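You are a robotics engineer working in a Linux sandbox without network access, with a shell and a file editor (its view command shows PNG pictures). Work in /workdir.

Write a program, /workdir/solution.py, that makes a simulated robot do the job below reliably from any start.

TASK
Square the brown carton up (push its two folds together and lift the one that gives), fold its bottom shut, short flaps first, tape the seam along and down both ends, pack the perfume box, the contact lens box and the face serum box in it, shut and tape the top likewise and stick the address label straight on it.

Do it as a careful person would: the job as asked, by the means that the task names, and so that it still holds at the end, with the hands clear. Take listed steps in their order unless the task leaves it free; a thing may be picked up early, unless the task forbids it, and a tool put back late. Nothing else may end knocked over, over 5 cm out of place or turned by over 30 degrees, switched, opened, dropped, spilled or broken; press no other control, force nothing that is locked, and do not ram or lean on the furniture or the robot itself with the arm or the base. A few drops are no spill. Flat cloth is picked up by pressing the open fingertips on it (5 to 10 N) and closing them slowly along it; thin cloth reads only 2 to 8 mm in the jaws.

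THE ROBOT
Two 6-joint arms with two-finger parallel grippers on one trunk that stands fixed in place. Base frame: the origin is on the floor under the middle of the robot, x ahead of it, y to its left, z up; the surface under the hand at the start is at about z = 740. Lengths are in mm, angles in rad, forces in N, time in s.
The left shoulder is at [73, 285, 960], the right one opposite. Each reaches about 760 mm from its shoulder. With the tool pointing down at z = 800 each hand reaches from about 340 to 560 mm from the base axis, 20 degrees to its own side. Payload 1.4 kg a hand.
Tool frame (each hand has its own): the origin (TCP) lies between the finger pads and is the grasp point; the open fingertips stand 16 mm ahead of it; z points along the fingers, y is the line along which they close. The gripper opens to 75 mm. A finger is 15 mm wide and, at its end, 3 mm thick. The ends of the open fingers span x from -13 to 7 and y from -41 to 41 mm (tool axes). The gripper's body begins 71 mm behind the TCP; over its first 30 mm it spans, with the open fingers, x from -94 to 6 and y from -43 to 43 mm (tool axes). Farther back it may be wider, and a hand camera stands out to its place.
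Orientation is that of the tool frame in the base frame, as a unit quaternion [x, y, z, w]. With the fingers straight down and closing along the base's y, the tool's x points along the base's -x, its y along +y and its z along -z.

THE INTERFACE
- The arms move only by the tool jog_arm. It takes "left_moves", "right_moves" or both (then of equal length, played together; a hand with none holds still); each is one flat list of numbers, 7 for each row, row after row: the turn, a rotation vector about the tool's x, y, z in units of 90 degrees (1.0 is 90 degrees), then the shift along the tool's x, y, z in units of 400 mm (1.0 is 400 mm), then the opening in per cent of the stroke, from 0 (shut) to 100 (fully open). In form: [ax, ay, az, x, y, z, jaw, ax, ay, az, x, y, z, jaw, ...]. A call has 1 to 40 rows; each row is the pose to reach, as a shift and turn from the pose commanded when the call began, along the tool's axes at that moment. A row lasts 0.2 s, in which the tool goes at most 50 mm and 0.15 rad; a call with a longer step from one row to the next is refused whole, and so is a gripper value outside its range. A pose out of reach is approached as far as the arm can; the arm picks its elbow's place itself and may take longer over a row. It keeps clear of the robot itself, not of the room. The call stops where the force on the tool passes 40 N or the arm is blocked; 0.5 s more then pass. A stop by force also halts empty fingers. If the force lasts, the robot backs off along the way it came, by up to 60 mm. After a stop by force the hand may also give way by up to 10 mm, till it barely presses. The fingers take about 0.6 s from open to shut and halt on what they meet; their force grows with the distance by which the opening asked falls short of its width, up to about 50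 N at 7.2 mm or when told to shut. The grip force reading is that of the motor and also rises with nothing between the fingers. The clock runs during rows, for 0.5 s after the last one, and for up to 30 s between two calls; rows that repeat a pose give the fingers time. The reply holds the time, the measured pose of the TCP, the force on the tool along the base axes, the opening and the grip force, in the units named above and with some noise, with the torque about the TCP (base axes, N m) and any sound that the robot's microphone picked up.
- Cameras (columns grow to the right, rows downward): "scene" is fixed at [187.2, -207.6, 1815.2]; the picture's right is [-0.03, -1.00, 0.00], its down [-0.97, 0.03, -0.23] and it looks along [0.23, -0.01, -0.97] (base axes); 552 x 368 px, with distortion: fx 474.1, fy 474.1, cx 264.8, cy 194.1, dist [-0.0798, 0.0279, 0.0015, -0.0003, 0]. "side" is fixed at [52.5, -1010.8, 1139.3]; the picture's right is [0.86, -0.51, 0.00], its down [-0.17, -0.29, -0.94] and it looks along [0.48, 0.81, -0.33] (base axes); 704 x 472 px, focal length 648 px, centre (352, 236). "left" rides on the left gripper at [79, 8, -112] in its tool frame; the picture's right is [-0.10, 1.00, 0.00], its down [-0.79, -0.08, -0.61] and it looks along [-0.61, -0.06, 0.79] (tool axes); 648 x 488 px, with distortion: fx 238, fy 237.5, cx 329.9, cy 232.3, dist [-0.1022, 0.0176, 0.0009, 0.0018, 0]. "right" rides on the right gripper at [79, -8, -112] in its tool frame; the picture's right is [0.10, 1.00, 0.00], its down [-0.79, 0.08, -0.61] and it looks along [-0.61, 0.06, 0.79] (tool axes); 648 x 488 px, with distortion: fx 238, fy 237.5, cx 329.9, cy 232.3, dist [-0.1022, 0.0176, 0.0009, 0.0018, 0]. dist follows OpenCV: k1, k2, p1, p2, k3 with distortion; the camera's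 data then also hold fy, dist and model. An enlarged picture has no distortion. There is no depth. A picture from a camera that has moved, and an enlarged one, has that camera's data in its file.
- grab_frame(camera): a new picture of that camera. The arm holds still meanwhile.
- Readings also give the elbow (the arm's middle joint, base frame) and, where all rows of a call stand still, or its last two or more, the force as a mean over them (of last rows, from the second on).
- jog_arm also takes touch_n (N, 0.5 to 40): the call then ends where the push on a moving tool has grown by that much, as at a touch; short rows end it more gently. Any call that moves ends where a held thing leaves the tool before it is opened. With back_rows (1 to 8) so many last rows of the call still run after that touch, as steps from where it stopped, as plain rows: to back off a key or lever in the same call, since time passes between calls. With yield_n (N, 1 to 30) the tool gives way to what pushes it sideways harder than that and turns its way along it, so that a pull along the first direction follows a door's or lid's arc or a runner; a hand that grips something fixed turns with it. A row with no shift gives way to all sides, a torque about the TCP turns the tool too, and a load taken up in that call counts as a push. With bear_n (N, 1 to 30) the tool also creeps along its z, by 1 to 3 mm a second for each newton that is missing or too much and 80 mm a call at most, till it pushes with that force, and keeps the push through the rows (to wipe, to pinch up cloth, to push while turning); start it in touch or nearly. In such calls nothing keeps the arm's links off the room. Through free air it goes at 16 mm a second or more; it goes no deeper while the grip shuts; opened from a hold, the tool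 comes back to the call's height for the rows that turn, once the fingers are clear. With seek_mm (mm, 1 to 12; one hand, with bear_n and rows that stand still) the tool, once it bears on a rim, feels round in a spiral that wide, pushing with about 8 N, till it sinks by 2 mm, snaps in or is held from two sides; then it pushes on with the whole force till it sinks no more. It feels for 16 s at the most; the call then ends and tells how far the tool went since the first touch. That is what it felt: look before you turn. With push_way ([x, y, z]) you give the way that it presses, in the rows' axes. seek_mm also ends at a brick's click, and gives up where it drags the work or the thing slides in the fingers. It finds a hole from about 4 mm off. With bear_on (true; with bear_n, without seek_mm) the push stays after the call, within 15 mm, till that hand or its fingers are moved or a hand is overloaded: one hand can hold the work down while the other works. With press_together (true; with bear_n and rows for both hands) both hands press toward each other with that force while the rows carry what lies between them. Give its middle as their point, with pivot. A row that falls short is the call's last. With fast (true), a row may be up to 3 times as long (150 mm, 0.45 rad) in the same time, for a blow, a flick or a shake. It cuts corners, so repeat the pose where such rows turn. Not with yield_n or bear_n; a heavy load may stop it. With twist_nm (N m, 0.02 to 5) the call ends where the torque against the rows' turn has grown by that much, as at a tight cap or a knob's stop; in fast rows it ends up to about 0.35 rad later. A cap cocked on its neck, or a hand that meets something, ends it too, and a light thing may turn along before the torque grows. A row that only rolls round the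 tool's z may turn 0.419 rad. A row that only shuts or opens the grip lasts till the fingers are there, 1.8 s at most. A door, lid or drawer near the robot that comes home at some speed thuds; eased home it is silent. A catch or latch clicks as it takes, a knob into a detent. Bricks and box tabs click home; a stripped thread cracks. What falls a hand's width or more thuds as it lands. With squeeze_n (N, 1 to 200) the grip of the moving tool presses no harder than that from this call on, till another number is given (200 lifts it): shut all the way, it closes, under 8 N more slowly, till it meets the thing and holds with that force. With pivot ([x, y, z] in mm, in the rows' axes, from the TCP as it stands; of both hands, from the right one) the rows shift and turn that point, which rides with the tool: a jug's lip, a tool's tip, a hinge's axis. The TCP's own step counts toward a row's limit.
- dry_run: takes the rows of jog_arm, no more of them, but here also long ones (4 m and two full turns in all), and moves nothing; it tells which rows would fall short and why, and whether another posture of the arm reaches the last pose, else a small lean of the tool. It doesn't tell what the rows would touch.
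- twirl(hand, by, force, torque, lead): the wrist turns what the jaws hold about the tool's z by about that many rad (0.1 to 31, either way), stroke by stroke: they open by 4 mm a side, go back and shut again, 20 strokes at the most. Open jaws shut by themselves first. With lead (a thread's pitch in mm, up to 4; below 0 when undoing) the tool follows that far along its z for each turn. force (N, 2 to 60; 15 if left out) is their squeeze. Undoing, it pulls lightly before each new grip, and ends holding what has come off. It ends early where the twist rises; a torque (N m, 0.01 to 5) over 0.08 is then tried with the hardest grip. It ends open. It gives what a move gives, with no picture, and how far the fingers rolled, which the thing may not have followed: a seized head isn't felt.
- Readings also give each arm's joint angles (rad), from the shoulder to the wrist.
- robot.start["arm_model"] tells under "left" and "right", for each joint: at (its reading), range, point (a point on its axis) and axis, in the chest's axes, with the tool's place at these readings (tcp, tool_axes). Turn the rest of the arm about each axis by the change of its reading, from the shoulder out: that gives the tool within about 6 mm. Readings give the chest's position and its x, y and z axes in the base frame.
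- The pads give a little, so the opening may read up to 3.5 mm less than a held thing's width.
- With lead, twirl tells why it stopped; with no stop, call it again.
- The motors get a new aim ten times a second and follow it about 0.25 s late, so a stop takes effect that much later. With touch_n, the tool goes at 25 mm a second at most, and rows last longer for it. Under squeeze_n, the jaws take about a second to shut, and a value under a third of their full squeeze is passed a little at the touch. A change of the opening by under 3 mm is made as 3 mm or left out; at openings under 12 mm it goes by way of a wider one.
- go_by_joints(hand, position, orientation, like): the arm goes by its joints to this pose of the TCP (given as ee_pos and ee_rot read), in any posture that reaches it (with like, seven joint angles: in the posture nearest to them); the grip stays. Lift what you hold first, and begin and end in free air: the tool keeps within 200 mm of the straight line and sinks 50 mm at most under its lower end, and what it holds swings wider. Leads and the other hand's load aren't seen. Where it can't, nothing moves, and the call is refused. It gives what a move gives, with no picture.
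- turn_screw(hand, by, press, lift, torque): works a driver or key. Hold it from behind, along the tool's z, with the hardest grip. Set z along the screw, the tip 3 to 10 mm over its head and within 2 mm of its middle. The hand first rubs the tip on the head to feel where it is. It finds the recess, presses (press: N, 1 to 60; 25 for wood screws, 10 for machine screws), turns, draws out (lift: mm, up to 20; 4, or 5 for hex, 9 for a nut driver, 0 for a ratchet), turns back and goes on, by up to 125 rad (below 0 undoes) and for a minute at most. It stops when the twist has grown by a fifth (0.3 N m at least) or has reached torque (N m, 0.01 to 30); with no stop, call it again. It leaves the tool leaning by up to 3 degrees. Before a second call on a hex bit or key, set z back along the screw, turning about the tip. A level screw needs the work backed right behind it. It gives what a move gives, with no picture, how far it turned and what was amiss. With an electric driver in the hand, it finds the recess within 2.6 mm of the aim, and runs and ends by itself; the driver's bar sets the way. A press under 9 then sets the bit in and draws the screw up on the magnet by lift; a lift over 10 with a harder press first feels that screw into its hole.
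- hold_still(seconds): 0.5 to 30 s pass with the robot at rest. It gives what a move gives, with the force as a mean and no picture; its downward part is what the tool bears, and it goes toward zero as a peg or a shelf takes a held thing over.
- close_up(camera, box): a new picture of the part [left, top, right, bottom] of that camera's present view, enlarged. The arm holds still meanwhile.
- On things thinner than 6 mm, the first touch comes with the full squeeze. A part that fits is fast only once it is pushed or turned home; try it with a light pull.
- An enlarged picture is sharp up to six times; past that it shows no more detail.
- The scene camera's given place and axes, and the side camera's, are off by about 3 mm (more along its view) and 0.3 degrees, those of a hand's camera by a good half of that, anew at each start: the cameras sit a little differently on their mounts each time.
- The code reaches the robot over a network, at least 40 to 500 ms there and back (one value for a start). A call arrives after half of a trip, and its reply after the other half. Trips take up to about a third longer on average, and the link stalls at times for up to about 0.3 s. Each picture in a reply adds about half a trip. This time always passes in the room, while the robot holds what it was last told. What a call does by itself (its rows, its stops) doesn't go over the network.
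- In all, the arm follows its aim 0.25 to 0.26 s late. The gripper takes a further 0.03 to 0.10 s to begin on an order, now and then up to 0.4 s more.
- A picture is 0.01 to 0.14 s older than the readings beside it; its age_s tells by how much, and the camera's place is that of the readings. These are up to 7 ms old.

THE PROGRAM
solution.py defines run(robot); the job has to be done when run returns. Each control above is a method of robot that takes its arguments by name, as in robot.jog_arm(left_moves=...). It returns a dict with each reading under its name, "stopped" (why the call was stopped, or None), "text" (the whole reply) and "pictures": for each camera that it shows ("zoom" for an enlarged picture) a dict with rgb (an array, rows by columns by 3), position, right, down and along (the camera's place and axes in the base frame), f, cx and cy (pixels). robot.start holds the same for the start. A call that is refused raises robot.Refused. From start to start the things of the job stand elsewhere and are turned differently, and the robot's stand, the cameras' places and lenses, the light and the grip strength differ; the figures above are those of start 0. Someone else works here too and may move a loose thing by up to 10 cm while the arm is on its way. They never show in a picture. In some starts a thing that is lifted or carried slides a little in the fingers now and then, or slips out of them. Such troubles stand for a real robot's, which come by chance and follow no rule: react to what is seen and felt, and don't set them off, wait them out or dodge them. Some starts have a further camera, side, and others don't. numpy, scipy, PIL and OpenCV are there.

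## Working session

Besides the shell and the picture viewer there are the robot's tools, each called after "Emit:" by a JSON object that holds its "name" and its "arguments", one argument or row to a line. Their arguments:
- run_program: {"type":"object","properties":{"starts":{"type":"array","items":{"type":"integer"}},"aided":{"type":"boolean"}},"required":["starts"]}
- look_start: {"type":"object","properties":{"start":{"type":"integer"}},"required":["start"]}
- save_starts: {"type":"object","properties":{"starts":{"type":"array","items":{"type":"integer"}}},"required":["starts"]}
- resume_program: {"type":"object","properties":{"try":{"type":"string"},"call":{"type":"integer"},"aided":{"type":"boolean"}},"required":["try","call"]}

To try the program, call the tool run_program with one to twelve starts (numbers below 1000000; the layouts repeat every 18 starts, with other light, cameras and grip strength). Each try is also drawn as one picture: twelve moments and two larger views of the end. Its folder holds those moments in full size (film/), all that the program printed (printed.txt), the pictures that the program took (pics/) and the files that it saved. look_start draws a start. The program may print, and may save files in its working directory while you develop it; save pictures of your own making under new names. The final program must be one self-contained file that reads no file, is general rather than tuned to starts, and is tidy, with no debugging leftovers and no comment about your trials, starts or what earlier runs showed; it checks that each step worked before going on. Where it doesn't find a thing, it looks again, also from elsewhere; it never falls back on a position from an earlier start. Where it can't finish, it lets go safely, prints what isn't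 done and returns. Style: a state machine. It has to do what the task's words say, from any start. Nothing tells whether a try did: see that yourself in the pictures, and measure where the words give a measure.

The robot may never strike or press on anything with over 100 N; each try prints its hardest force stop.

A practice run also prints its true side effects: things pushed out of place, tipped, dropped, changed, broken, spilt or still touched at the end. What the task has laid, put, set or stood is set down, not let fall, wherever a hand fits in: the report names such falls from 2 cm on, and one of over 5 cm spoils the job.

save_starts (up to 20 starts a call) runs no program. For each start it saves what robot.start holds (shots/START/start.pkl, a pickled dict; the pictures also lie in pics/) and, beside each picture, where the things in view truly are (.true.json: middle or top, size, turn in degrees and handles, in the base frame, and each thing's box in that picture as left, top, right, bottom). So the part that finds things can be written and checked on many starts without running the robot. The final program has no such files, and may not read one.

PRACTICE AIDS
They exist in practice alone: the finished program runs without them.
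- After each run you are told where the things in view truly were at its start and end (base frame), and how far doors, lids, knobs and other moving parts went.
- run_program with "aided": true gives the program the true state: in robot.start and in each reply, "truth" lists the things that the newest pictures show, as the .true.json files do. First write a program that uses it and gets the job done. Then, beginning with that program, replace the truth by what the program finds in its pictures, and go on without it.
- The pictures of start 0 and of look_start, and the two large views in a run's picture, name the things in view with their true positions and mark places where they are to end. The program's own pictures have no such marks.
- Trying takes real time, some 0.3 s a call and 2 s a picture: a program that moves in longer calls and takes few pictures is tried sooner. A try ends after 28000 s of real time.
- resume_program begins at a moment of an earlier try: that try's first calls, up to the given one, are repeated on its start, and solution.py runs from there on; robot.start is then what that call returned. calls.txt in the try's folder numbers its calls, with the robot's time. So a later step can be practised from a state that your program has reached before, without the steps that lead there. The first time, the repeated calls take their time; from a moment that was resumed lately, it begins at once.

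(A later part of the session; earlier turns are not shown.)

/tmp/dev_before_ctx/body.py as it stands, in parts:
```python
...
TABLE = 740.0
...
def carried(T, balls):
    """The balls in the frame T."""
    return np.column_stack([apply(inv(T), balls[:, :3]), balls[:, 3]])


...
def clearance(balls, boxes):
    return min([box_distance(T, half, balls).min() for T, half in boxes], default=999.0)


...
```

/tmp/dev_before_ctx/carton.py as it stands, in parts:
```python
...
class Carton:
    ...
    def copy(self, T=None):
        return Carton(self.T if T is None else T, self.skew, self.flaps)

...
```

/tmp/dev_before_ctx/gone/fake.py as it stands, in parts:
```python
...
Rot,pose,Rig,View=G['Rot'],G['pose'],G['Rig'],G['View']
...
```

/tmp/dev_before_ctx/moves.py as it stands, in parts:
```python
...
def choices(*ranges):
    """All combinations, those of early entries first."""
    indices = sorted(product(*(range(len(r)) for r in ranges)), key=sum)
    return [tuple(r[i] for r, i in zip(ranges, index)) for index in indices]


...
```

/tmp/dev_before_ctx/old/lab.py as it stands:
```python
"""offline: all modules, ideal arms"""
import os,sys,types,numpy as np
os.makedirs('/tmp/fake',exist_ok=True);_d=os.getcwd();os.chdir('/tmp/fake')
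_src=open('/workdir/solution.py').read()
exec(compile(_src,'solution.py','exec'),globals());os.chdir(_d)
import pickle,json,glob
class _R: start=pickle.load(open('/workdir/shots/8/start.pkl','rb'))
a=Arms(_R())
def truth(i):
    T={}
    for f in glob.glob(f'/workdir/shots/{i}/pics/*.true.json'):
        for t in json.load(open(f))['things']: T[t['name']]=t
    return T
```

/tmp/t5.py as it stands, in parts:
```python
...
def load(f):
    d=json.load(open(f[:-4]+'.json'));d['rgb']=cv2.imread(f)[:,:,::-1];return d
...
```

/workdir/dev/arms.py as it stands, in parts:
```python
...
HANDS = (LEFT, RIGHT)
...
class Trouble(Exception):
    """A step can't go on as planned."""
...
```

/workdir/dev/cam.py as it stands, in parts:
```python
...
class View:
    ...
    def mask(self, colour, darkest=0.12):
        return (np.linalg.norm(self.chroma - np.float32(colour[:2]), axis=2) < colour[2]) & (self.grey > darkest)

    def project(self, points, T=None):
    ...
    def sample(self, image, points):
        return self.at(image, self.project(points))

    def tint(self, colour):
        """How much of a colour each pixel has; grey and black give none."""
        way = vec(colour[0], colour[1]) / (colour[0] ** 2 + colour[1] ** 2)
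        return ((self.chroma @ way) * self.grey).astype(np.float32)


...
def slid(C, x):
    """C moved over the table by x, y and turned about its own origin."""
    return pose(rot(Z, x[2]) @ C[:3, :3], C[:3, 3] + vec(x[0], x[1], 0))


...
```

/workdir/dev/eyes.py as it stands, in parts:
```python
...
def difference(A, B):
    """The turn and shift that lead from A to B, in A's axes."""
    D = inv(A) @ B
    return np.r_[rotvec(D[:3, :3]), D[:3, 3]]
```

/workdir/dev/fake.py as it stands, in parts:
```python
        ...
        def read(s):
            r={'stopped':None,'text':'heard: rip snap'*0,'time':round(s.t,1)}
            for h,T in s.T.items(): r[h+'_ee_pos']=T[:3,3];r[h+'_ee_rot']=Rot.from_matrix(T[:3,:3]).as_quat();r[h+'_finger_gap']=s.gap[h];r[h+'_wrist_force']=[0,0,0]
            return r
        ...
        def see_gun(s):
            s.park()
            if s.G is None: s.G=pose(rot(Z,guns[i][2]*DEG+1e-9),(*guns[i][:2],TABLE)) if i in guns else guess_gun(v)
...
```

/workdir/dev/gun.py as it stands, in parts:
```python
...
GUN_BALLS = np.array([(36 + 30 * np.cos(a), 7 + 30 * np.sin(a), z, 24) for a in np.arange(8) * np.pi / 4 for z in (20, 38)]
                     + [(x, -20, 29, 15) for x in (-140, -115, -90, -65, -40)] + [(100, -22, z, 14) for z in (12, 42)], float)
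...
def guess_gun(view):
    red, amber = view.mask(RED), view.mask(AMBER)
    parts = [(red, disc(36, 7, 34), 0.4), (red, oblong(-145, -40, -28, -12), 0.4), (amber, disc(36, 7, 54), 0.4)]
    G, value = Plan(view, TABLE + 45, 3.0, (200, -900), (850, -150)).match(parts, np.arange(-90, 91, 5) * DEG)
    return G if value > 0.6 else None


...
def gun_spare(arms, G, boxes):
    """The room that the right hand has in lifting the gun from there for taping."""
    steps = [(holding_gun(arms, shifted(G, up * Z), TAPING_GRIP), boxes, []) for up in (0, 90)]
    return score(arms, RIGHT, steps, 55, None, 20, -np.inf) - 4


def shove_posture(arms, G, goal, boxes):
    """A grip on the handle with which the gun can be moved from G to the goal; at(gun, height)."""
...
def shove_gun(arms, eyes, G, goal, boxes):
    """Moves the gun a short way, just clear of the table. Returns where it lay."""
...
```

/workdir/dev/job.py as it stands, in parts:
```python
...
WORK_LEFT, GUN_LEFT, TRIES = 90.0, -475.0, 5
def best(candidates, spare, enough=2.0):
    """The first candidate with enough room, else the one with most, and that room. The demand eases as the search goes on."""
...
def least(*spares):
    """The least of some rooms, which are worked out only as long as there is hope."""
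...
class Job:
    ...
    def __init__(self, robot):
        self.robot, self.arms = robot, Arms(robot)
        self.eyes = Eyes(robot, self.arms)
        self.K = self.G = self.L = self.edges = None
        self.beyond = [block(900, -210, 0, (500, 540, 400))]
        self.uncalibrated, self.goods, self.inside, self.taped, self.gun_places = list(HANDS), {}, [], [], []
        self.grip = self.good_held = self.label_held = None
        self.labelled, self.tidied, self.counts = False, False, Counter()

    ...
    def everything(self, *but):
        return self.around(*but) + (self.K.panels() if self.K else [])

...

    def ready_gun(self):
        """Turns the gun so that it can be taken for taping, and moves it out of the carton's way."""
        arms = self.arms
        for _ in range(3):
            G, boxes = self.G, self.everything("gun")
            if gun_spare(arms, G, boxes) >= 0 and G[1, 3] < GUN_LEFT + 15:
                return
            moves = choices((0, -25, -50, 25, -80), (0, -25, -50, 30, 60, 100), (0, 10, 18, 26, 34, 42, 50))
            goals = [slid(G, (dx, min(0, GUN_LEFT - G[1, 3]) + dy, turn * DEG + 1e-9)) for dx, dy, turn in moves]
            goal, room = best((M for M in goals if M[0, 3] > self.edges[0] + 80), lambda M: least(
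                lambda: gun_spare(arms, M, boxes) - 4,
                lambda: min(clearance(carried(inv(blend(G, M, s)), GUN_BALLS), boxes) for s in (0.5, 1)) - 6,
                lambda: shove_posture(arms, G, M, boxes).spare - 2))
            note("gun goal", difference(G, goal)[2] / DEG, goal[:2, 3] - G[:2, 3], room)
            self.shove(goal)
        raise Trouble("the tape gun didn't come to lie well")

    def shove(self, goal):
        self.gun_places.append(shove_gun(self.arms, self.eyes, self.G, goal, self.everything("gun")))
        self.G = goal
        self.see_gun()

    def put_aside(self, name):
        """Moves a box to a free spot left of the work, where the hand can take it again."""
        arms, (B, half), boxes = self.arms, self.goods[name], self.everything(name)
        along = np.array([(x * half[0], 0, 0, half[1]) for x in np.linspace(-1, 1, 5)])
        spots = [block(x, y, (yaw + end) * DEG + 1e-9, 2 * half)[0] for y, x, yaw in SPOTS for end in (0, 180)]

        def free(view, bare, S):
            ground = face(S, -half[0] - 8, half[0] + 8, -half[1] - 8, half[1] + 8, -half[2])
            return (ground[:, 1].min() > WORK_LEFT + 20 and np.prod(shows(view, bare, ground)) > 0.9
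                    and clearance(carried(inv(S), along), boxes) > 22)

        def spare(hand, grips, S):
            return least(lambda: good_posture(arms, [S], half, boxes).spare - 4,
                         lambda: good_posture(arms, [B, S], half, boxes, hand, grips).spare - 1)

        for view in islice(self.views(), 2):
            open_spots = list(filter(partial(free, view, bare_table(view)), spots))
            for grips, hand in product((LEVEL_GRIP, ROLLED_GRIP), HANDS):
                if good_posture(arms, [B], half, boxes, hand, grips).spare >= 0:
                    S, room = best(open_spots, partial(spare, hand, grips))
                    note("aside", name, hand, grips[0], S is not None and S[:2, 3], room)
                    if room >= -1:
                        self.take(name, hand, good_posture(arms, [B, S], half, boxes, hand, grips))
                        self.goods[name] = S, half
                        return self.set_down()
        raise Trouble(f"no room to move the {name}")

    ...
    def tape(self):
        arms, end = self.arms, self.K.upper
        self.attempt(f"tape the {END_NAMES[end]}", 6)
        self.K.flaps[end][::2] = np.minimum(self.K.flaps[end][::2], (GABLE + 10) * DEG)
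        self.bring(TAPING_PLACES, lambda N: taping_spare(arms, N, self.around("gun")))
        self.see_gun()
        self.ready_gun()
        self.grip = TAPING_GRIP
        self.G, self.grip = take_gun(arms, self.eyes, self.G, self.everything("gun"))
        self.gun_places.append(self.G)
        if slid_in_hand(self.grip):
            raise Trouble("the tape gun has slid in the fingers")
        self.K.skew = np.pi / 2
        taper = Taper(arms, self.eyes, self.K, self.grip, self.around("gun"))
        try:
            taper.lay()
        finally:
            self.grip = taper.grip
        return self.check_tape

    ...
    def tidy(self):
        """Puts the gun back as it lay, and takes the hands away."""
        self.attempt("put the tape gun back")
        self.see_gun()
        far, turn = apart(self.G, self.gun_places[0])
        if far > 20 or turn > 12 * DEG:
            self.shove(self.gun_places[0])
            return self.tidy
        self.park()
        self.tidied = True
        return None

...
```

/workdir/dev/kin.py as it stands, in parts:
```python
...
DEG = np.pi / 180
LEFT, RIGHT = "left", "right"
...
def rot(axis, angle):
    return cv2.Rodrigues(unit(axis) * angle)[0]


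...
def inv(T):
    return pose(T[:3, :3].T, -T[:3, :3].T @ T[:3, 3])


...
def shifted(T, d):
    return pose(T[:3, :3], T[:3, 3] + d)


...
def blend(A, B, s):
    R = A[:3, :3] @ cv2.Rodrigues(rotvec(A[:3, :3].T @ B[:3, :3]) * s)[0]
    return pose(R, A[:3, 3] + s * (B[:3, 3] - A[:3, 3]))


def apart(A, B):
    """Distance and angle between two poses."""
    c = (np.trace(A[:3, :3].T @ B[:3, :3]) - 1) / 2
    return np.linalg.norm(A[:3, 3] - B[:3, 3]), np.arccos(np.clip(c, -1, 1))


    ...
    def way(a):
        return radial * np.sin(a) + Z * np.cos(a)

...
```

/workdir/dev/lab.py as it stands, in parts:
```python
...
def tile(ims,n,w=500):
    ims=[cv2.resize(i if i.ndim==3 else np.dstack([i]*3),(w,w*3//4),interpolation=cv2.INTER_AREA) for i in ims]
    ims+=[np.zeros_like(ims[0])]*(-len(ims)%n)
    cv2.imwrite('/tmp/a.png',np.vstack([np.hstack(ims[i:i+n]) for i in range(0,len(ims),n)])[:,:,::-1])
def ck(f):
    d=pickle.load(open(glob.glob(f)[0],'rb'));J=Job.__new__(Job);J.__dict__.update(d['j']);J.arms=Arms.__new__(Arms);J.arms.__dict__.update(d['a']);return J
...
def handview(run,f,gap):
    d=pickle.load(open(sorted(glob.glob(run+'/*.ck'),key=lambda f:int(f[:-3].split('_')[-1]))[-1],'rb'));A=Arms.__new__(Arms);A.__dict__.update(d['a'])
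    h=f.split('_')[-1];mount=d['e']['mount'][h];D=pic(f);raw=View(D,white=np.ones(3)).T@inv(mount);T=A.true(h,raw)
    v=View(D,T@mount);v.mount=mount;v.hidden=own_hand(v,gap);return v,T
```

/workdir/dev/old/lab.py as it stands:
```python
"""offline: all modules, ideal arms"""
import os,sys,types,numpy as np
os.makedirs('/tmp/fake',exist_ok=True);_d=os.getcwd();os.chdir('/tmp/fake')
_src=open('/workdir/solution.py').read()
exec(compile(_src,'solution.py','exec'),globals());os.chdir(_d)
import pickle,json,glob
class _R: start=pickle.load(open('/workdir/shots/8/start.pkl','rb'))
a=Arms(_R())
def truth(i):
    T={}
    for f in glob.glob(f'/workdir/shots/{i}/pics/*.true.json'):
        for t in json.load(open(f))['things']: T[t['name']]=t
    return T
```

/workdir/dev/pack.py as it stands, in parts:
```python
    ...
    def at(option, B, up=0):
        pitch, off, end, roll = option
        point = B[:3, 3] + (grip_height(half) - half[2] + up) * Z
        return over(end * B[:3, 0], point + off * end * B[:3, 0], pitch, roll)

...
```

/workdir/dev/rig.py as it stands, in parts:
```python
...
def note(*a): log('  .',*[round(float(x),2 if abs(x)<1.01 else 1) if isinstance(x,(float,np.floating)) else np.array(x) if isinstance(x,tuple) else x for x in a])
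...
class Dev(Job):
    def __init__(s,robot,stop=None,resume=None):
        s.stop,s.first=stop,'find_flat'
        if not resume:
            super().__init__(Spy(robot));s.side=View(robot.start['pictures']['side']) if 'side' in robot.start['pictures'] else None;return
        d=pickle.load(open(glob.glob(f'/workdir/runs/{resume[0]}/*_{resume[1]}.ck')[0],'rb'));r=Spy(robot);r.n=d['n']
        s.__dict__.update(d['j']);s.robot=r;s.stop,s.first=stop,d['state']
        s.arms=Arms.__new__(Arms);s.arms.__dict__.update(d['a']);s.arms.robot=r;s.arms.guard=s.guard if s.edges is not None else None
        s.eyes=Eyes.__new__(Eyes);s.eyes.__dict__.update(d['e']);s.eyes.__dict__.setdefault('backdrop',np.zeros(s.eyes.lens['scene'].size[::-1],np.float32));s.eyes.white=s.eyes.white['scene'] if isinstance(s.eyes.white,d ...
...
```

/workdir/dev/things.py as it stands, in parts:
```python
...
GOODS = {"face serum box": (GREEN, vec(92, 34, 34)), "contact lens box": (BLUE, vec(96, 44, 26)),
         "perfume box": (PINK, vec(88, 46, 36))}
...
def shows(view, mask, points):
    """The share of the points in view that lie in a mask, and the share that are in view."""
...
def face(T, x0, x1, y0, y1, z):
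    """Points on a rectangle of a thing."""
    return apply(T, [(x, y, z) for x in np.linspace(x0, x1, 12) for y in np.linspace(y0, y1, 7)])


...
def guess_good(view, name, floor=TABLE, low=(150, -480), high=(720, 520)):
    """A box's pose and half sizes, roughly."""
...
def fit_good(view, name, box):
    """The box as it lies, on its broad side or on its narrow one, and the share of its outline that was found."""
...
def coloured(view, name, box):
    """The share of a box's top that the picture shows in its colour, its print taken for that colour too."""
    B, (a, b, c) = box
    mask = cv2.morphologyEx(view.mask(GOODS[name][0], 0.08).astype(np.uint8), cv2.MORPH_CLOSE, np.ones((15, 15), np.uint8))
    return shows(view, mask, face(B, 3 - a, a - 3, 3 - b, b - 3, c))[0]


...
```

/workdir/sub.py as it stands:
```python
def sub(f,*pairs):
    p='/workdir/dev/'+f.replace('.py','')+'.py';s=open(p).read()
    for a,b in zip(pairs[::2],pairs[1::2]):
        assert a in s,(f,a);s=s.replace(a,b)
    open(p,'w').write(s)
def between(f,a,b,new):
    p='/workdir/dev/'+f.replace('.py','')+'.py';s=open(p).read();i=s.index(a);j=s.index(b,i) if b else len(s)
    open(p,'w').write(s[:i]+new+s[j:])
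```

```bash
cd /workdir && cat > /tmp/t.py <<'E'
exec(open('/workdir/dev/lab.py').read())
run='/workdir/runs/085_start47';ims=[]
for f in sorted(glob.glob(run+'/pics/*_left.json')):
    j=json.load(open(f))
    if j['position'][2]>990: continue
    v,T=handview(run,f[:-5],66)
    n='contact lens box'
    b=guess_good(v,n,low=T[:2,3]-130,high=T[:2,3]+130)
    if b is None or np.linalg.norm(b[0][:2,3]-T[:2,3])>42 or len(ims)>1: continue
    (B,h),sh=fit_good(v,n,b);P=face(B,3-h[0],h[0]-3,3-h[1],h[1]-3,h[2]);im=v.rgb.copy()
    for p in v.project(P).astype(int): cv2.circle(im,tuple(map(int,p)),1,(255,0,0),-1)
    c=v.sample(v.chroma,P[None])[0];print(h,np.percentile(c,(10,50,90),axis=0).round(2).tolist(),np.percentile(v.sample(v.grey,P[None]),(10,50,90)).round(2),v.white)
    ims.append(im[60:360,130:530])
tile(ims,2,400)
E
python3 /tmp/t.py
```

```text
[48. 22. 13.] [[-0.49, -0.36], [-0.39, -0.3], [-0.14, -0.15]] [0.6 0.7 0.8] [161. 154. 134.]
[48. 22. 13.] [[-0.47, -0.35], [-0.26, -0.23], [-0.12, -0.11]] [0.5 0.6 0.7] [155. 148. 129.]
```

View /tmp/a.png

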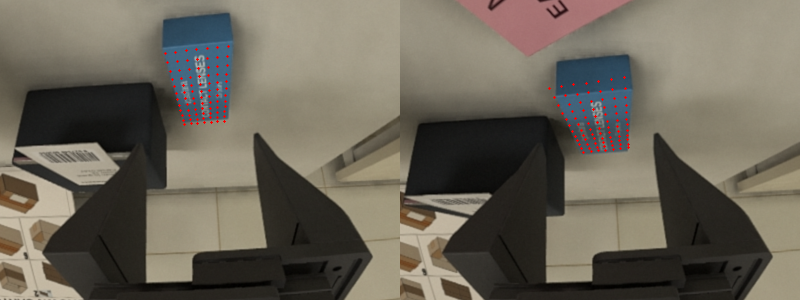

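```bash
cd /workdir && cat > /tmp/e.py <<'E'
from sub import *
sub('things','''    mask = cv2.morphologyEx(view.mask(GOODS[name][0], 0.08).astype(np.uint8), cv2.MORPH_CLOSE, np.ones((15, 15), np.uint8))
    return shows(view, mask, face(B, 3 - a, a - 3, 3 - b, b - 3, c))[0]''','''    mask = (view.tint(GOODS[name][0]) > 0.35 * view.grey).astype(np.uint8)
    return shows(view, cv2.morphologyEx(mask, cv2.MORPH_CLOSE, np.ones((15, 15))), face(B, 3 - a, a - 3, 3 - b, b - 3, c))[0]''')
E
PYTHONPATH=. python3 /tmp/e.py; ./mk.sh; cat > /tmp/t.py <<'E'
exec(open('/workdir/dev/lab.py').read())
for run in sorted(glob.glob('/workdir/runs/085_start4[27]')):
    out=[]
    for f in sorted(glob.glob(run+'/pics/*_left.json')):
        j=json.load(open(f))
        if j['position'][2]>990: continue
        v,T=handview(run,f[:-5],66)
        if T[2,3]>850 or T[2,2]>-.7: continue
        for n in GOODS:
            b=guess_good(v,n,low=T[:2,3]-130,high=T[:2,3]+130)
            if b is None or np.linalg.norm(b[0][:2,3]-T[:2,3])>42: continue
            s,sh=fit_good(v,n,b);out.append(f'{n[0]}{T[2,3]-740:.0f}:{coloured(v,n,s):.2f}/{coloured(v,n,(shifted(s[0],30*s[0][:3,1]),s[1])):.2f}')
    print(run[-2:],*out)
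J=ck('/workdir/runs/085_start62/'+sorted(os.listdir('/workdir/runs/085_start62'),key=lambda f:(f.endswith('.ck'),int(f[:-3].split('_')[-1]) if f.endswith('.ck') else 0))[-1]);A=J.arms
A.load[RIGHT]=None;print(J.G[:2,3],J.gun_places[0][:2,3]);boxes=J.everything('gun')
for x,y,yaw in ((573,-479,90),(540,-400,90),(500,-520,130),(450,-450,180),(450,-450,-90),(520,-560,-45),(380,-420,-130),(560,-560,0)):
    G=pose(rot(Z,yaw*DEG+1e-9),(x,y,TABLE));p=shove_posture(A,G,G,boxes);print(x,y,yaw,round(p.spare),p.at.args)
E
python3 /tmp/t.py; OMP_NUM_THREADS=1 python3 dev/fake.py
```

```text
42 c91:0.92/0.34 f96:0.96/0.18 c94:0.93/0.35 c57:0.92/0.35 c94:0.95/0.39 p98:1.00/0.49 p63:1.00/0.48 p99:0.99/0.53 p97:1.00/0.53
47 p99:1.00/0.35 p65:1.00/0.38 f98:1.00/0.21 c89:0.90/0.26 c55:0.93/0.34 c90:0.92/0.26 c55:0.92/0.34 c89:0.92/0.26 c53:0.89/0.35 c88:0.92/0.26 c54:0.92/0.33 c89:0.92/0.26 c55:0.86/0.34
[ 573.4 -478.6] [ 467.1 -498.8]
573 -479 90 8 (((1, -10, -100), -24),)
540 -400 90 8 (((1, -10, -100), -24),)
500 -520 130 8 (((1, -28, -100), -12),)
450 -450 180 -18 (((1, -28, -100), 34),)
450 -450 -90 8 (((1, 17, -52), 0),)
520 -560 -45 8 (((-1, 25, -58), 0),)
380 -420 -130 8 (((1, 17, -52), 0),)
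560 -560 0 8 (((-1, 25, -58), 0),)
0 cpu 56 sim 1369 place 320 -275 L yaw 0 skew 2 [0 0 0 0] -1.4 | place 320 -275 L yaw 0 skew 2 [0 0 0 0] -1.4 | place 320 -185 S yaw 4 skew 85 [0 0 0 0] -5.6 | place 310 -30 U yaw -30 skew 90 [0 0 0 0] -17.0
1 cpu 38 sim 1205 
2 cpu 31 sim 1203 
3 cpu 31 sim 1187 
4 cpu 34 sim 1177 
5 cpu 34 sim 1171 
6 cpu 31 sim 1203 
7 cpu 35 sim 1219 
8 cpu 30 sim 1093 
9 cpu 37 sim 1255 place 310 -55 U yaw -22 skew 90 [0 0 0 0] -7.2
10 cpu 37 sim 1195 
11 cpu 32 sim 1179 
12 cpu 32 sim 1200 
13 cpu 34 sim 1205 
14 cpu 35 sim 1227 
15 cpu 42 sim 1234 
16 cpu 35 sim 1176 
17 cpu 38 sim 1233 place 310 -30 U yaw -22 skew 90 [0 0 0 0] -1.9
```

```bash
cd /workdir && cat > /tmp/e.py <<'E'
from sub import *
sub('gun','np.arange(-90, 91, 5) * DEG','np.arange(-180, 180, 5) * DEG')
between('job','    def ready_gun(self):','    def put_aside(','''    def ready_gun(self):
        """Turns the gun so that it can be taken for taping, and moves it out of the carton's way."""
        for _ in range(4):
            if gun_spare(self.arms, self.G, self.everything("gun")) >= 0 and self.G[1, 3] < GUN_LEFT + 15:
                return
            astray = self.gun_taken is not None and np.dot(apart(self.G, self.gun_taken), (1, 150)) > 40
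            self.shove(self.gun_taken if astray else self.better_for_gun())
        raise Trouble("the tape gun didn't come to lie well")

    def better_for_gun(self):
        arms, G, boxes = self.arms, self.G, self.everything("gun")
        moves = choices((0, -25, -50, 25, -80), (0, -25, -50, 30, 60, 100), (0, 10, 18, 26, 34, 42, 50, -15, -35))
        goals = [slid(G, (dx, min(0, GUN_LEFT - G[1, 3]) + dy, turn * DEG + 1e-9)) for dx, dy, turn in moves]
        goal, room = best((M for M in goals if M[0, 3] > self.edges[0] + 80 and M[1, 3] < GUN_LEFT + 5), lambda M: least(
            lambda: gun_spare(arms, M, boxes) - 4,
            lambda: min(clearance(carried(inv(blend(G, M, s)), GUN_BALLS), boxes) for s in (0.5, 1)) - 6,
            lambda: shove_posture(arms, G, M, boxes).spare - 2))
        if goal is None:
            raise Trouble("no room for the tape gun")
        note("gun goal", difference(G, goal)[2] / DEG, goal[:2, 3] - G[:2, 3], room)
        return goal

    def shove(self, goal):
        """Moves the gun to the goal, or as far toward it as one grip allows."""
        arms, G, boxes = self.arms, self.G, self.everything("gun")
        self.G, _ = best([blend(G, goal, s) for s in (1, 0.75, 0.5, 0.3)], lambda M: shove_posture(arms, G, M, boxes).spare, 0.5)
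        lay = shove_gun(arms, self.eyes, G, self.G, boxes)
        self.gun_home = lay if self.gun_home is None else self.gun_home
        self.see_gun()

''')
sub('job','''        self.uncalibrated, self.goods, self.inside, self.taped, self.gun_places = list(HANDS), {}, [], [], []
        self.grip = self.good_held = self.label_held = None''','''        self.uncalibrated, self.goods, self.inside, self.taped = list(HANDS), {}, [], []
        self.gun_home = self.gun_taken = self.grip = self.good_held = self.label_held = None''',
'''        self.gun_places.append(self.G)
''','''        self.gun_taken, self.gun_home = self.G, self.G if self.gun_home is None else self.gun_home
''','apart(self.G, self.gun_places[0])','apart(self.G, self.gun_home)','self.shove(self.gun_places[0])','self.shove(self.gun_home)')
sub('rig',"s.__dict__.update(d['j']);","s.__dict__.update(d['j']);g=d['j'].get('gun_places',0);g!=0 and s.__dict__.update(gun_home=g[0] if g else None,gun_taken=None);")
E
PYTHONPATH=. python3 /tmp/e.py; ./mk.sh; cat dev/main.py; OMP_NUM_THREADS=1 python3 dev/fake.py 9 10 13 14 16 17
```

```text
def run(robot): Dev(robot).run()
9 cpu 25 sim 1255 place 310 -55 U yaw -22 skew 90 [0 0 0 0] -7.2
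10 cpu 26 sim 1195 
13 cpu 24 sim 1205 
14 cpu 25 sim 1227 
16 cpu 24 sim 1176 
17 cpu 26 sim 1233 place 310 -30 U yaw -22 skew 90 [0 0 0 0] -1.9
```

Emit:
{"name": "run_program", "arguments": {
  "starts": [36,40,47,62,66,67,69,72,75,77,81,89],
  "aided": true
}}

```text
start 36: the program ran to its end; ended at 1873 s after 1070 calls; force stops 0; side effects: none; picture: runs/086_start36/film.png
truly, at the start (base frame, mm): brown carton middle [452.0, -280.0, 742.0], turned -75.0 degrees; perfume box middle [316.0, 31.0, 758.0], turned -53.0 degrees; brown carton inside top [409.0, -292.0, 818.0], turned -75.0 degrees; contact lens box middle [225.0, -164.0, 753.0], turned 95.0 degrees; face serum box middle [253.0, 154.0, 757.0], turned -68.0 degrees; address label middle [507.0, -85.0, 815.0], turned -71.0 degrees; brown carton left bottom flap middle [362.0, -273.0, 748.0], turned to 0.0 degrees (shut 90.0, open 0.0); brown carton front bottom flap middle [366.0, -303.0, 742.0], turned to 0.1 degrees (shut 90.0, open 0.0); brown carton left wall middle [444.0, -251.0, 748.0], turned to 2.0 degrees (shut 90.0, open 0.0); brown carton back bottom flap middle [405.0, -448.0, 751.0], turned to 0.0 degrees (shut 90.0, open 0.0); label feeder middle [539.0, -74.0, 777.0], turned -71.0 degrees; brown carton left top flap middle [526.0, -229.0, 748.0], turned to 0.0 degrees (shut 90.0, open 0.0); brown carton right bottom flap middle [417.0, -476.0, 744.0], turned to -0.0 degrees (shut 90.0, open 0.0); brown carton front top flap middle [538.0, -257.0, 742.0], turned to 0.0 degrees (shut 90.0, open 0.0); brown carton back wall middle [491.0, -425.0, 751.0], turned to 178.0 degrees (shut 90.0, open 0.0); brown carton back top flap middle [577.0, -402.0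, 751.0], turned to -0.1 degrees (shut 90.0, open 0.0)
truly, at the end (base frame, mm): brown carton middle [418.0, 20.0, 792.0], turned -85.0 degrees; perfume box middle [349.0, 6.0, 765.0], turned 95.0 degrees; brown carton inside top [341.0, 13.0, 748.0], turned -85.0 degrees; contact lens box middle [290.0, 1.0, 760.0], turned 95.0 degrees; face serum box middle [400.0, 7.0, 764.0], turned 95.0 degrees; address label middle [304.0, 7.0, 845.0], turned 4.0 degrees; red tape gun middle [434.0, -621.0, 769.0], turned 9.0 degrees; folded pyjama top middle [370.0, 847.0, 771.0], turned -89.0 degrees; folded pyjama top middle [361.0, 850.0, 750.0], turned -91.0 degrees
truly, parts that move: brown carton left bottom flap turns from 90 (shut) to 0 (open) degrees: 0 at the start, 0 to 136.9 on the way, 89.7 at the end; brown carton front bottom flap turns from 90 (shut) to 0 (open) degrees: 0.1 at the start, -23 to 90.3 on the way, 90 at the end; brown carton left wall turns from 90 (shut) to 0 (open) degrees: 2 at the start, 2 to 135 on the way, 89.1 at the end; brown carton back bottom flap turns from 90 (shut) to 0 (open) degrees: 0 at the start, -30.4 to 90.3 on the way, 90 at the end; brown carton left top flap turns from 90 (shut) to 0 (open) degrees: 0 at the start, -1.1 to 138.5 on the way, 89.9 at the end; brown carton right bottom flap turns from 90 (shut) to 0 (open) degrees: -0 at the start, -0 to 144 on the way, 89.7 at the end; brown carton front top flap turns from 90 (shut) to 0 (open) degrees: 0 at the start, -25.4 to 90.3 on the way, 90.2 at the end; brown carton back wall turns from 90 (shut) to 0 (open) degrees: 178 at the start, 45 to 178 on the way, 90.9 at the end
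clear_table: stopped in row 7 (right hand): the held thing left the tool

start 40: the program ran to its end; ended at 1610 s after 918 calls; force stops 0; side effects: none; picture: runs/086_start40/film.png
truly, at the start (base frame, mm): brown carton middle [400.0, -65.0, 742.0], turned -90.0 degrees; perfume box middle [291.0, 92.0, 758.0], turned -92.0 degrees; brown carton inside top [355.0, -65.0, 818.0], turned -90.0 degrees; contact lens box middle [376.0, 371.0, 753.0], turned 158.0 degrees; face serum box middle [350.0, 230.0, 757.0], turned 111.0 degrees; address label middle [498.0, 150.0, 815.0], turned -90.0 degrees; brown carton front bottom flap middle [311.0, -65.0, 742.0], turned to 0.0 degrees (shut 90.0, open 0.0); brown carton left bottom flap middle [315.0, -35.0, 748.0], turned to 0.0 degrees (shut 90.0, open 0.0); brown carton left wall middle [400.0, -35.0, 748.0], turned to 2.0 degrees (shut 90.0, open 0.0); brown carton back bottom flap middle [311.0, -215.0, 751.0], turned to 0.0 degrees (shut 90.0, open 0.0); brown carton back wall middle [400.0, -215.0, 751.0], turned to 178.0 degrees (shut 90.0, open 0.0); brown carton right bottom flap middle [315.0, -245.0, 744.0], turned to -0.0 degrees (shut 90.0, open 0.0); label feeder middle [531.0, 150.0, 777.0], turned -90.0 degrees; brown carton right wall middle [400.0, -245.0, 744.0], turned to 2.0 degrees (shut 90.0, open 0.0); brown carton left top flap middle [485.0, -35.0, 748.0], turned to 0.0 degrees (shut 90.0, open 0.0); brown carton front top flap middle [489.0, -65.0, 742.0], turned to 0.0 degrees (shut 90.0, open 0.0)
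truly, at the end (base frame, mm): brown carton middle [425.0, -91.0, 792.0], turned -51.0 degrees; perfume box middle [379.0, -142.0, 765.0], turned 130.0 degrees; brown carton inside top [366.0, -140.0, 748.0], turned -51.0 degrees; contact lens box middle [327.0, -175.0, 760.0], turned -51.0 degrees; face serum box middle [413.0, -107.0, 764.0], turned -51.0 degrees; address label middle [343.0, -165.0, 845.0], turned -141.0 degrees; red tape gun middle [423.0, -479.0, 769.0], turned 10.0 degrees
truly, parts that move: brown carton front bottom flap turns from 90 (shut) to 0 (open) degrees: 0 at the start, -24.4 to 90.3 on the way, 90 at the end; brown carton left bottom flap turns from 90 (shut) to 0 (open) degrees: 0 at the start, 0 to 139.6 on the way, 89.7 at the end; brown carton left wall turns from 90 (shut) to 0 (open) degrees: 2 at the start, 2 to 135 on the way, 88.8 at the end; brown carton back bottom flap turns from 90 (shut) to 0 (open) degrees: 0 at the start, -14.3 to 90.3 on the way, 90 at the end; brown carton back wall turns from 90 (shut) to 0 (open) degrees: 178 at the start, 45 to 178 on the way, 91.2 at the end; brown carton right bottom flap turns from 90 (shut) to 0 (open) degrees: -0 at the start, -0 to 144.3 on the way, 89.7 at the end; brown carton right wall turns from 90 (shut) to 0 (open) degrees: 2 at the start, 2 to 135 on the way, 88.8 at the end; brown carton left top flap turns from 90 (shut) to 0 (open) degrees: 0 at the start, 0 to 140.4 on the way, 89.9 at the end

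start 47: the program ran to its end; ended at 1462 s after 805 calls; force stops 0; side effects: none; picture: runs/086_start47/film.png
truly, at the start (base frame, mm): brown carton middle [440.0, -175.0, 742.0], turned -86.0 degrees; perfume box middle [399.0, 2.0, 758.0], turned -91.0 degrees; brown carton inside top [396.0, -178.0, 818.0], turned -86.0 degrees; contact lens box middle [464.0, 203.0, 753.0], turned -175.0 degrees; face serum box middle [294.0, 295.0, 757.0], turned 16.0 degrees; address label middle [498.0, 100.0, 815.0], turned -90.0 degrees; brown carton left bottom flap middle [354.0, -151.0, 748.0], turned to 0.0 degrees (shut 90.0, open 0.0); brown carton front bottom flap middle [352.0, -181.0, 742.0], turned to 0.0 degrees (shut 90.0, open 0.0); brown carton left wall middle [438.0, -145.0, 748.0], turned to 2.0 degrees (shut 90.0, open 0.0); brown carton back bottom flap middle [363.0, -331.0, 751.0], turned to 0.0 degrees (shut 90.0, open 0.0); brown carton left top flap middle [523.0, -138.0, 748.0], turned to 0.0 degrees (shut 90.0, open 0.0); brown carton front top flap middle [529.0, -168.0, 742.0], turned to 0.0 degrees (shut 90.0, open 0.0); brown carton back wall middle [451.0, -324.0, 751.0], turned to 178.0 degrees (shut 90.0, open 0.0); brown carton right bottom flap middle [369.0, -360.0, 744.0], turned to -0.0 degrees (shut 90.0, open 0.0); brown carton right wall middle [454.0, -354.0, 744.0], turned to 2.0 degrees (shut 90.0, open 0.0); brown carton back top flap middle [540.0, -318.0, 751.0], turned to 0.0 degrees (shut 90.0, open 0.0)
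truly, at the end (base frame, mm): brown carton middle [402.0, -152.0, 792.0], turned -120.0 degrees; perfume box middle [334.0, 172.0, 758.0], turned 1.0 degrees; brown carton inside top [335.0, -114.0, 748.0], turned -120.0 degrees; contact lens box middle [464.0, 203.0, 753.0], turned -175.0 degrees; face serum box middle [383.0, -148.0, 764.0], turned 60.0 degrees; address label middle [498.0, 100.0, 815.0], turned -90.0 degrees; red tape gun middle [422.0, -528.0, 769.0], turned 20.0 degrees; brown carton right top flap middle [281.0, -207.0, 877.0], turned to 1.4 degrees (shut 90.0, open 0.0); brown carton right wall middle [281.0, -208.0, 792.0], turned to 88.7 degrees (shut 90.0, open 0.0)
truly, parts that move: brown carton left bottom flap turns from 90 (shut) to 0 (open) degrees: 0 at the start, 0 to 138 on the way, 89.9 at the end; brown carton front bottom flap turns from 90 (shut) to 0 (open) degrees: 0 at the start, -24.2 to 90.3 on the way, 90.2 at the end; brown carton left wall turns from 90 (shut) to 0 (open) degrees: 2 at the start, 2 to 135 on the way, 88.7 at the end; brown carton back bottom flap turns from 90 (shut) to 0 (open) degrees: 0 at the start, -24.5 to 90.3 on the way, 90.2 at the end; brown carton left top flap turns from 90 (shut) to 0 (open) degrees: 0 at the start, -1.5 to 0 on the way, -1.4 at the end; brown carton front top flap turns from 90 (shut) to 0 (open) degrees: 0 at the start, -0.5 to 5.6 on the way, 0.4 at the end; brown carton back wall turns from 90 (shut) to 0 (open) degrees: 178 at the start, 45 to 178 on the way, 91.3 at the end; brown carton right bottom flap turns from 90 (shut) to 0 (open) degrees: -0 at the start, -0 to 146.8 on the way, 89.9 at the end
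pack: the contact lens box isn't where it was
pack: the contact lens box isn't where it was
pack: the contact lens box isn't where it was
pack: the contact lens box isn't where it was
pack: the contact lens box isn't where it was
pack: the contact lens box isn't where it was
pack: the contact lens box isn't where it was
pack: I didn't manage to pack the contact lens box

start 62: the program ran to its end; ended at 1515 s after 908 calls; force stops 0; side effects: none; picture: runs/086_start62/film.png
truly, at the start (base frame, mm): brown carton middle [340.0, -108.0, 742.0], turned -79.0 degrees; perfume box middle [357.0, 194.0, 758.0], turned 119.0 degrees; brown carton inside top [296.0, -117.0, 818.0], turned -79.0 degrees; contact lens box middle [272.0, 184.0, 753.0], turned 95.0 degrees; face serum box middle [526.0, 264.0, 757.0], turned -100.0 degrees; address label middle [535.0, 101.0, 815.0], turned -118.0 degrees; brown carton left bottom flap middle [251.0, -96.0, 748.0], turned to 0.0 degrees (shut 90.0, open 0.0); brown carton front bottom flap middle [253.0, -126.0, 742.0], turned to 0.0 degrees (shut 90.0, open 0.0); brown carton left wall middle [334.0, -79.0, 748.0], turned to 2.0 degrees (shut 90.0, open 0.0); brown carton left top flap middle [417.0, -62.0, 748.0], turned to 0.0 degrees (shut 90.0, open 0.0); brown carton back bottom flap middle [283.0, -273.0, 751.0], turned to 0.0 degrees (shut 90.0, open 0.0); brown carton front top flap middle [427.0, -91.0, 742.0], turned to 0.0 degrees (shut 90.0, open 0.0); brown carton back wall middle [370.0, -255.0, 751.0], turned to 178.0 degrees (shut 90.0, open 0.0); brown carton right bottom flap middle [293.0, -302.0, 744.0], turned to -0.0 degrees (shut 90.0, open 0.0); brown carton right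 wall middle [376.0, -285.0, 744.0], turned to 2.0 degrees (shut 90.0, open 0.0); brown carton back top flap middle [457.0, -238.0, 751.0], turned to 0.0 degrees (shut 90.0, open 0.0)
truly, at the end (base frame, mm): brown carton middle [414.0, -85.0, 792.0], turned -51.0 degrees; perfume box middle [369.0, -135.0, 765.0], turned -52.0 degrees; brown carton inside top [354.0, -133.0, 748.0], turned -51.0 degrees; contact lens box middle [316.0, -170.0, 760.0], turned 129.0 degrees; face serum box middle [404.0, -103.0, 764.0], turned -51.0 degrees; address label middle [330.0, -159.0, 845.0], turned -141.0 degrees; red tape gun middle [453.0, -513.0, 769.0], turned 34.0 degrees
truly, parts that move: brown carton left bottom flap turns from 90 (shut) to 0 (open) degrees: 0 at the start, 0 to 137.1 on the way, 89.7 at the end; brown carton front bottom flap turns from 90 (shut) to 0 (open) degrees: 0 at the start, -25.9 to 90.3 on the way, 90 at the end; brown carton left wall turns from 90 (shut) to 0 (open) degrees: 2 at the start, 2 to 135 on the way, 89.1 at the end; brown carton left top flap turns from 90 (shut) to 0 (open) degrees: 0 at the start, 0 to 137.3 on the way, 89.9 at the end; brown carton back bottom flap turns from 90 (shut) to 0 (open) degrees: 0 at the start, -14.8 to 90.3 on the way, 90 at the end; brown carton front top flap turns from 90 (shut) to 0 (open) degrees: 0 at the start, -23.3 to 90.3 on the way, 90.2 at the end; brown carton back wall turns from 90 (shut) to 0 (open) degrees: 178 at the start, 45 to 178 on the way, 90.9 at the end; brown carton right bottom flap turns from 90 (shut) to 0 (open) degrees: -0 at the start, -0 to 143 on the way, 89.7 at the end
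tape: the carton has been moved
tape: the carton has been moved

start 66: the program ran to its end; ended at 1342 s after 720 calls; force stops 0; side effects: none; picture: runs/086_start66/film.png
truly, at the start (base frame, mm): brown carton middle [500.0, -165.0, 742.0], turned -90.0 degrees; perfume box middle [496.0, 4.0, 758.0], turned 176.0 degrees; brown carton inside top [455.0, -165.0, 818.0], turned -90.0 degrees; contact lens box middle [351.0, 127.0, 753.0], turned -99.0 degrees; face serum box middle [523.0, 157.0, 757.0], turned -99.0 degrees; address label middle [598.0, 50.0, 815.0], turned -90.0 degrees; brown carton left bottom flap middle [415.0, -135.0, 748.0], turned to 0.0 degrees (shut 90.0, open 0.0); brown carton front bottom flap middle [411.0, -165.0, 742.0], turned to 0.0 degrees (shut 90.0, open 0.0); brown carton back bottom flap middle [411.0, -315.0, 751.0], turned to 0.0 degrees (shut 90.0, open 0.0); brown carton left wall middle [500.0, -135.0, 748.0], turned to 2.0 degrees (shut 90.0, open 0.0); brown carton right bottom flap middle [415.0, -345.0, 744.0], turned to -0.0 degrees (shut 90.0, open 0.0); brown carton back wall middle [500.0, -315.0, 751.0], turned to 178.0 degrees (shut 90.0, open 0.0); brown carton right wall middle [500.0, -345.0, 744.0], turned to 2.0 degrees (shut 90.0, open 0.0); brown carton left top flap middle [585.0, -135.0, 748.0], turned to 0.0 degrees (shut 90.0, open 0.0); brown carton front top flap middle [589.0, -165.0, 742.0], turned to 0.0 degrees (shut 90.0, open 0.0); brown carton back top flap middle [589.0, -315.0, 751.0], turned to 0.0 degrees (shut 90.0, open 0.0)
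truly, at the end (base frame, mm): brown carton middle [370.0, -187.0, 866.0], turned -52.0 degrees; perfume box middle [384.0, 300.0, 758.0], turned -179.0 degrees; brown carton inside top [430.0, -139.0, 911.0], turned -52.0 degrees; contact lens box middle [445.0, 243.0, 753.0], turned -179.0 degrees; face serum box middle [523.0, 157.0, 757.0], turned -99.0 degrees; address label middle [598.0, 50.0, 815.0], turned -90.0 degrees; red tape gun middle [536.0, -583.0, 769.0], turned 30.0 degrees
truly, parts that move: brown carton left bottom flap turns from 90 (shut) to 0 (open) degrees: 0 at the start, 0 to 137.7 on the way, 89.8 at the end; brown carton front bottom flap turns from 90 (shut) to 0 (open) degrees: 0 at the start, -23.9 to 90.3 on the way, 90.1 at the end; brown carton back bottom flap turns from 90 (shut) to 0 (open) degrees: 0 at the start, -17.5 to 90.3 on the way, 90.1 at the end; brown carton left wall turns from 90 (shut) to 0 (open) degrees: 2 at the start, 2 to 135 on the way, 89.3 at the end; brown carton right bottom flap turns from 90 (shut) to 0 (open) degrees: -0 at the start, -0 to 145.4 on the way, 89.8 at the end; brown carton back wall turns from 90 (shut) to 0 (open) degrees: 178 at the start, 45 to 178 on the way, 90.7 at the end; brown carton right wall turns from 90 (shut) to 0 (open) degrees: 2 at the start, 2 to 135 on the way, 89.3 at the end; brown carton left top flap turns from 90 (shut) to 0 (open) degrees: 0 at the start, 0 to 0 on the way, 0 at the end
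tape: no room to hold the carton down
tape: the carton didn't get to its place
tape: no room for the right hand there
tape: no room for the right hand there
tape: no room for the right hand there
tape: no room for the right hand there
tape: I didn't manage to tape the bottom

start 67: the program ran to its end; ended at 1678 s after 880 calls; force stops 0; side effects: none; picture: runs/086_start67/film.png
truly, at the start (base frame, mm): brown carton middle [391.0, -84.0, 742.0], turned -94.0 degrees; perfume box middle [283.0, 91.0, 758.0], turned 157.0 degrees; brown carton inside top [347.0, -81.0, 818.0], turned -94.0 degrees; contact lens box middle [262.0, 260.0, 753.0], turned -52.0 degrees; face serum box middle [423.0, 329.0, 757.0], turned -43.0 degrees; address label middle [500.0, 161.0, 815.0], turned -72.0 degrees; brown carton left bottom flap middle [308.0, -48.0, 748.0], turned to 0.0 degrees (shut 90.0, open 0.0); brown carton front bottom flap middle [302.0, -78.0, 742.0], turned to 0.0 degrees (shut 90.0, open 0.0); brown carton left wall middle [393.0, -54.0, 748.0], turned to 2.0 degrees (shut 90.0, open 0.0); brown carton back bottom flap middle [292.0, -228.0, 751.0], turned to 0.0 degrees (shut 90.0, open 0.0); brown carton right bottom flap middle [294.0, -258.0, 744.0], turned to -0.0 degrees (shut 90.0, open 0.0); brown carton back wall middle [381.0, -234.0, 751.0], turned to 178.0 degrees (shut 90.0, open 0.0); label feeder middle [532.0, 171.0, 777.0], turned -72.0 degrees; brown carton left top flap middle [478.0, -60.0, 748.0], turned to 0.0 degrees (shut 90.0, open 0.0); brown carton front top flap middle [480.0, -90.0, 742.0], turned to 0.0 degrees (shut 90.0, open 0.0); brown carton back top flap middle [469.0, -240.0, 751.0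], turned to 0.0 degrees (shut 90.0, open 0.0)
truly, at the end (base frame, mm): brown carton middle [414.0, -92.0, 792.0], turned -52.0 degrees; perfume box middle [368.0, -141.0, 765.0], turned 129.0 degrees; brown carton inside top [354.0, -140.0, 748.0], turned -52.0 degrees; contact lens box middle [314.0, -175.0, 760.0], turned 128.0 degrees; face serum box middle [403.0, -109.0, 764.0], turned 129.0 degrees; address label middle [500.0, 161.0, 815.0], turned -72.0 degrees; red tape gun middle [428.0, -478.0, 769.0], turned 29.0 degrees
truly, parts that move: brown carton left bottom flap turns from 90 (shut) to 0 (open) degrees: 0 at the start, 0 to 139.2 on the way, 89.7 at the end; brown carton front bottom flap turns from 90 (shut) to 0 (open) degrees: 0 at the start, -24.7 to 90.3 on the way, 90 at the end; brown carton left wall turns from 90 (shut) to 0 (open) degrees: 2 at the start, 2 to 135 on the way, 88.8 at the end; brown carton back bottom flap turns from 90 (shut) to 0 (open) degrees: 0 at the start, -13.5 to 90.3 on the way, 90 at the end; brown carton right bottom flap turns from 90 (shut) to 0 (open) degrees: -0 at the start, -0 to 144.5 on the way, 89.7 at the end; brown carton back wall turns from 90 (shut) to 0 (open) degrees: 178 at the start, 45 to 178 on the way, 91.2 at the end; brown carton left top flap turns from 90 (shut) to 0 (open) degrees: 0 at the start, 0 to 139.6 on the way, 90 at the end; brown carton front top flap turns from 90 (shut) to 0 (open) degrees: 0 at the start, -17.4 to 90.3 on the way, 90.3 at the end
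peel_label: no room to take the label
peel_label: no room to take the label
peel_label: no room to take the label
peel_label: no room to take the label
peel_label: no room to take the label
peel_label: I didn't manage to peel the label off

start 69: the program ran to its end; ended at 1852 s after 936 calls; force stops 0; side effects: none; picture: runs/086_start69/film.png
truly, at the start (base frame, mm): brown carton middle [387.0, -120.0, 742.0], turned -83.0 degrees; perfume box middle [371.0, 71.0, 758.0], turned -76.0 degrees; brown carton inside top [342.0, -126.0, 818.0], turned -83.0 degrees; contact lens box middle [436.0, 280.0, 753.0], turned -6.0 degrees; face serum box middle [272.0, 127.0, 757.0], turned -149.0 degrees; address label middle [519.0, 78.0, 815.0], turned -68.0 degrees; brown carton left bottom flap middle [299.0, -100.0, 748.0], turned to 0.0 degrees (shut 90.0, open 0.0); brown carton front bottom flap middle [299.0, -131.0, 742.0], turned to 0.0 degrees (shut 90.0, open 0.0); brown carton left wall middle [383.0, -90.0, 748.0], turned to 2.0 degrees (shut 90.0, open 0.0); brown carton left top flap middle [467.0, -80.0, 748.0], turned to 0.0 degrees (shut 90.0, open 0.0); brown carton back bottom flap middle [316.0, -280.0, 751.0], turned to 0.0 degrees (shut 90.0, open 0.0); brown carton front top flap middle [475.0, -110.0, 742.0], turned to 0.0 degrees (shut 90.0, open 0.0); brown carton back wall middle [405.0, -269.0, 751.0], turned to 178.0 degrees (shut 90.0, open 0.0); label feeder middle [550.0, 91.0, 777.0], turned -68.0 degrees; brown carton right bottom flap middle [324.0, -309.0, 744.0], turned to -0.0 degrees (shut 90.0, open 0.0); brown carton right wall middle [408.0, -299.0, 744.0], turned to 2.0 degrees (shut 90.0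, open 0.0)
truly, at the end (base frame, mm): brown carton middle [430.0, -95.0, 792.0], turned -55.0 degrees; perfume box middle [379.0, -141.0, 765.0], turned 126.0 degrees; brown carton inside top [367.0, -140.0, 748.0], turned -55.0 degrees; contact lens box middle [325.0, -172.0, 760.0], turned 125.0 degrees; face serum box middle [418.0, -111.0, 764.0], turned -55.0 degrees; address label middle [519.0, 78.0, 815.0], turned -68.0 degrees; red tape gun middle [512.0, -504.0, 769.0], turned 73.0 degrees
truly, parts that move: brown carton left bottom flap turns from 90 (shut) to 0 (open) degrees: 0 at the start, 0 to 139.6 on the way, 89.7 at the end; brown carton front bottom flap turns from 90 (shut) to 0 (open) degrees: 0 at the start, -25.6 to 90.3 on the way, 89.9 at the end; brown carton left wall turns from 90 (shut) to 0 (open) degrees: 2 at the start, 2 to 135 on the way, 89.7 at the end; brown carton left top flap turns from 90 (shut) to 0 (open) degrees: 0 at the start, 0 to 140.7 on the way, 86.6 at the end; brown carton back bottom flap turns from 90 (shut) to 0 (open) degrees: 0 at the start, -18.1 to 90.3 on the way, 89.9 at the end; brown carton front top flap turns from 90 (shut) to 0 (open) degrees: 0 at the start, -26.6 to 77.2 on the way, 44.5 at the end; brown carton back wall turns from 90 (shut) to 0 (open) degrees: 178 at the start, 45 to 178 on the way, 90.3 at the end; brown carton right bottom flap turns from 90 (shut) to 0 (open) degrees: -0 at the start, -0 to 145.3 on the way, 89.7 at the end
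check_tape: stopped in row 25 (right hand): the held thing left the tool
pack: stopped in row 7 (left hand): the held thing left the tool
pack: stopped in row 6 (left hand): the held thing left the tool
tape: the tape gun isn't where it was
tape: the tape gun isn't where it was
tape: the tape gun isn't where it was
tape: the tape gun isn't where it was
tape: the tape gun isn't where it was
tape: the tape gun isn't where it was
tape: I didn't manage to tape the top

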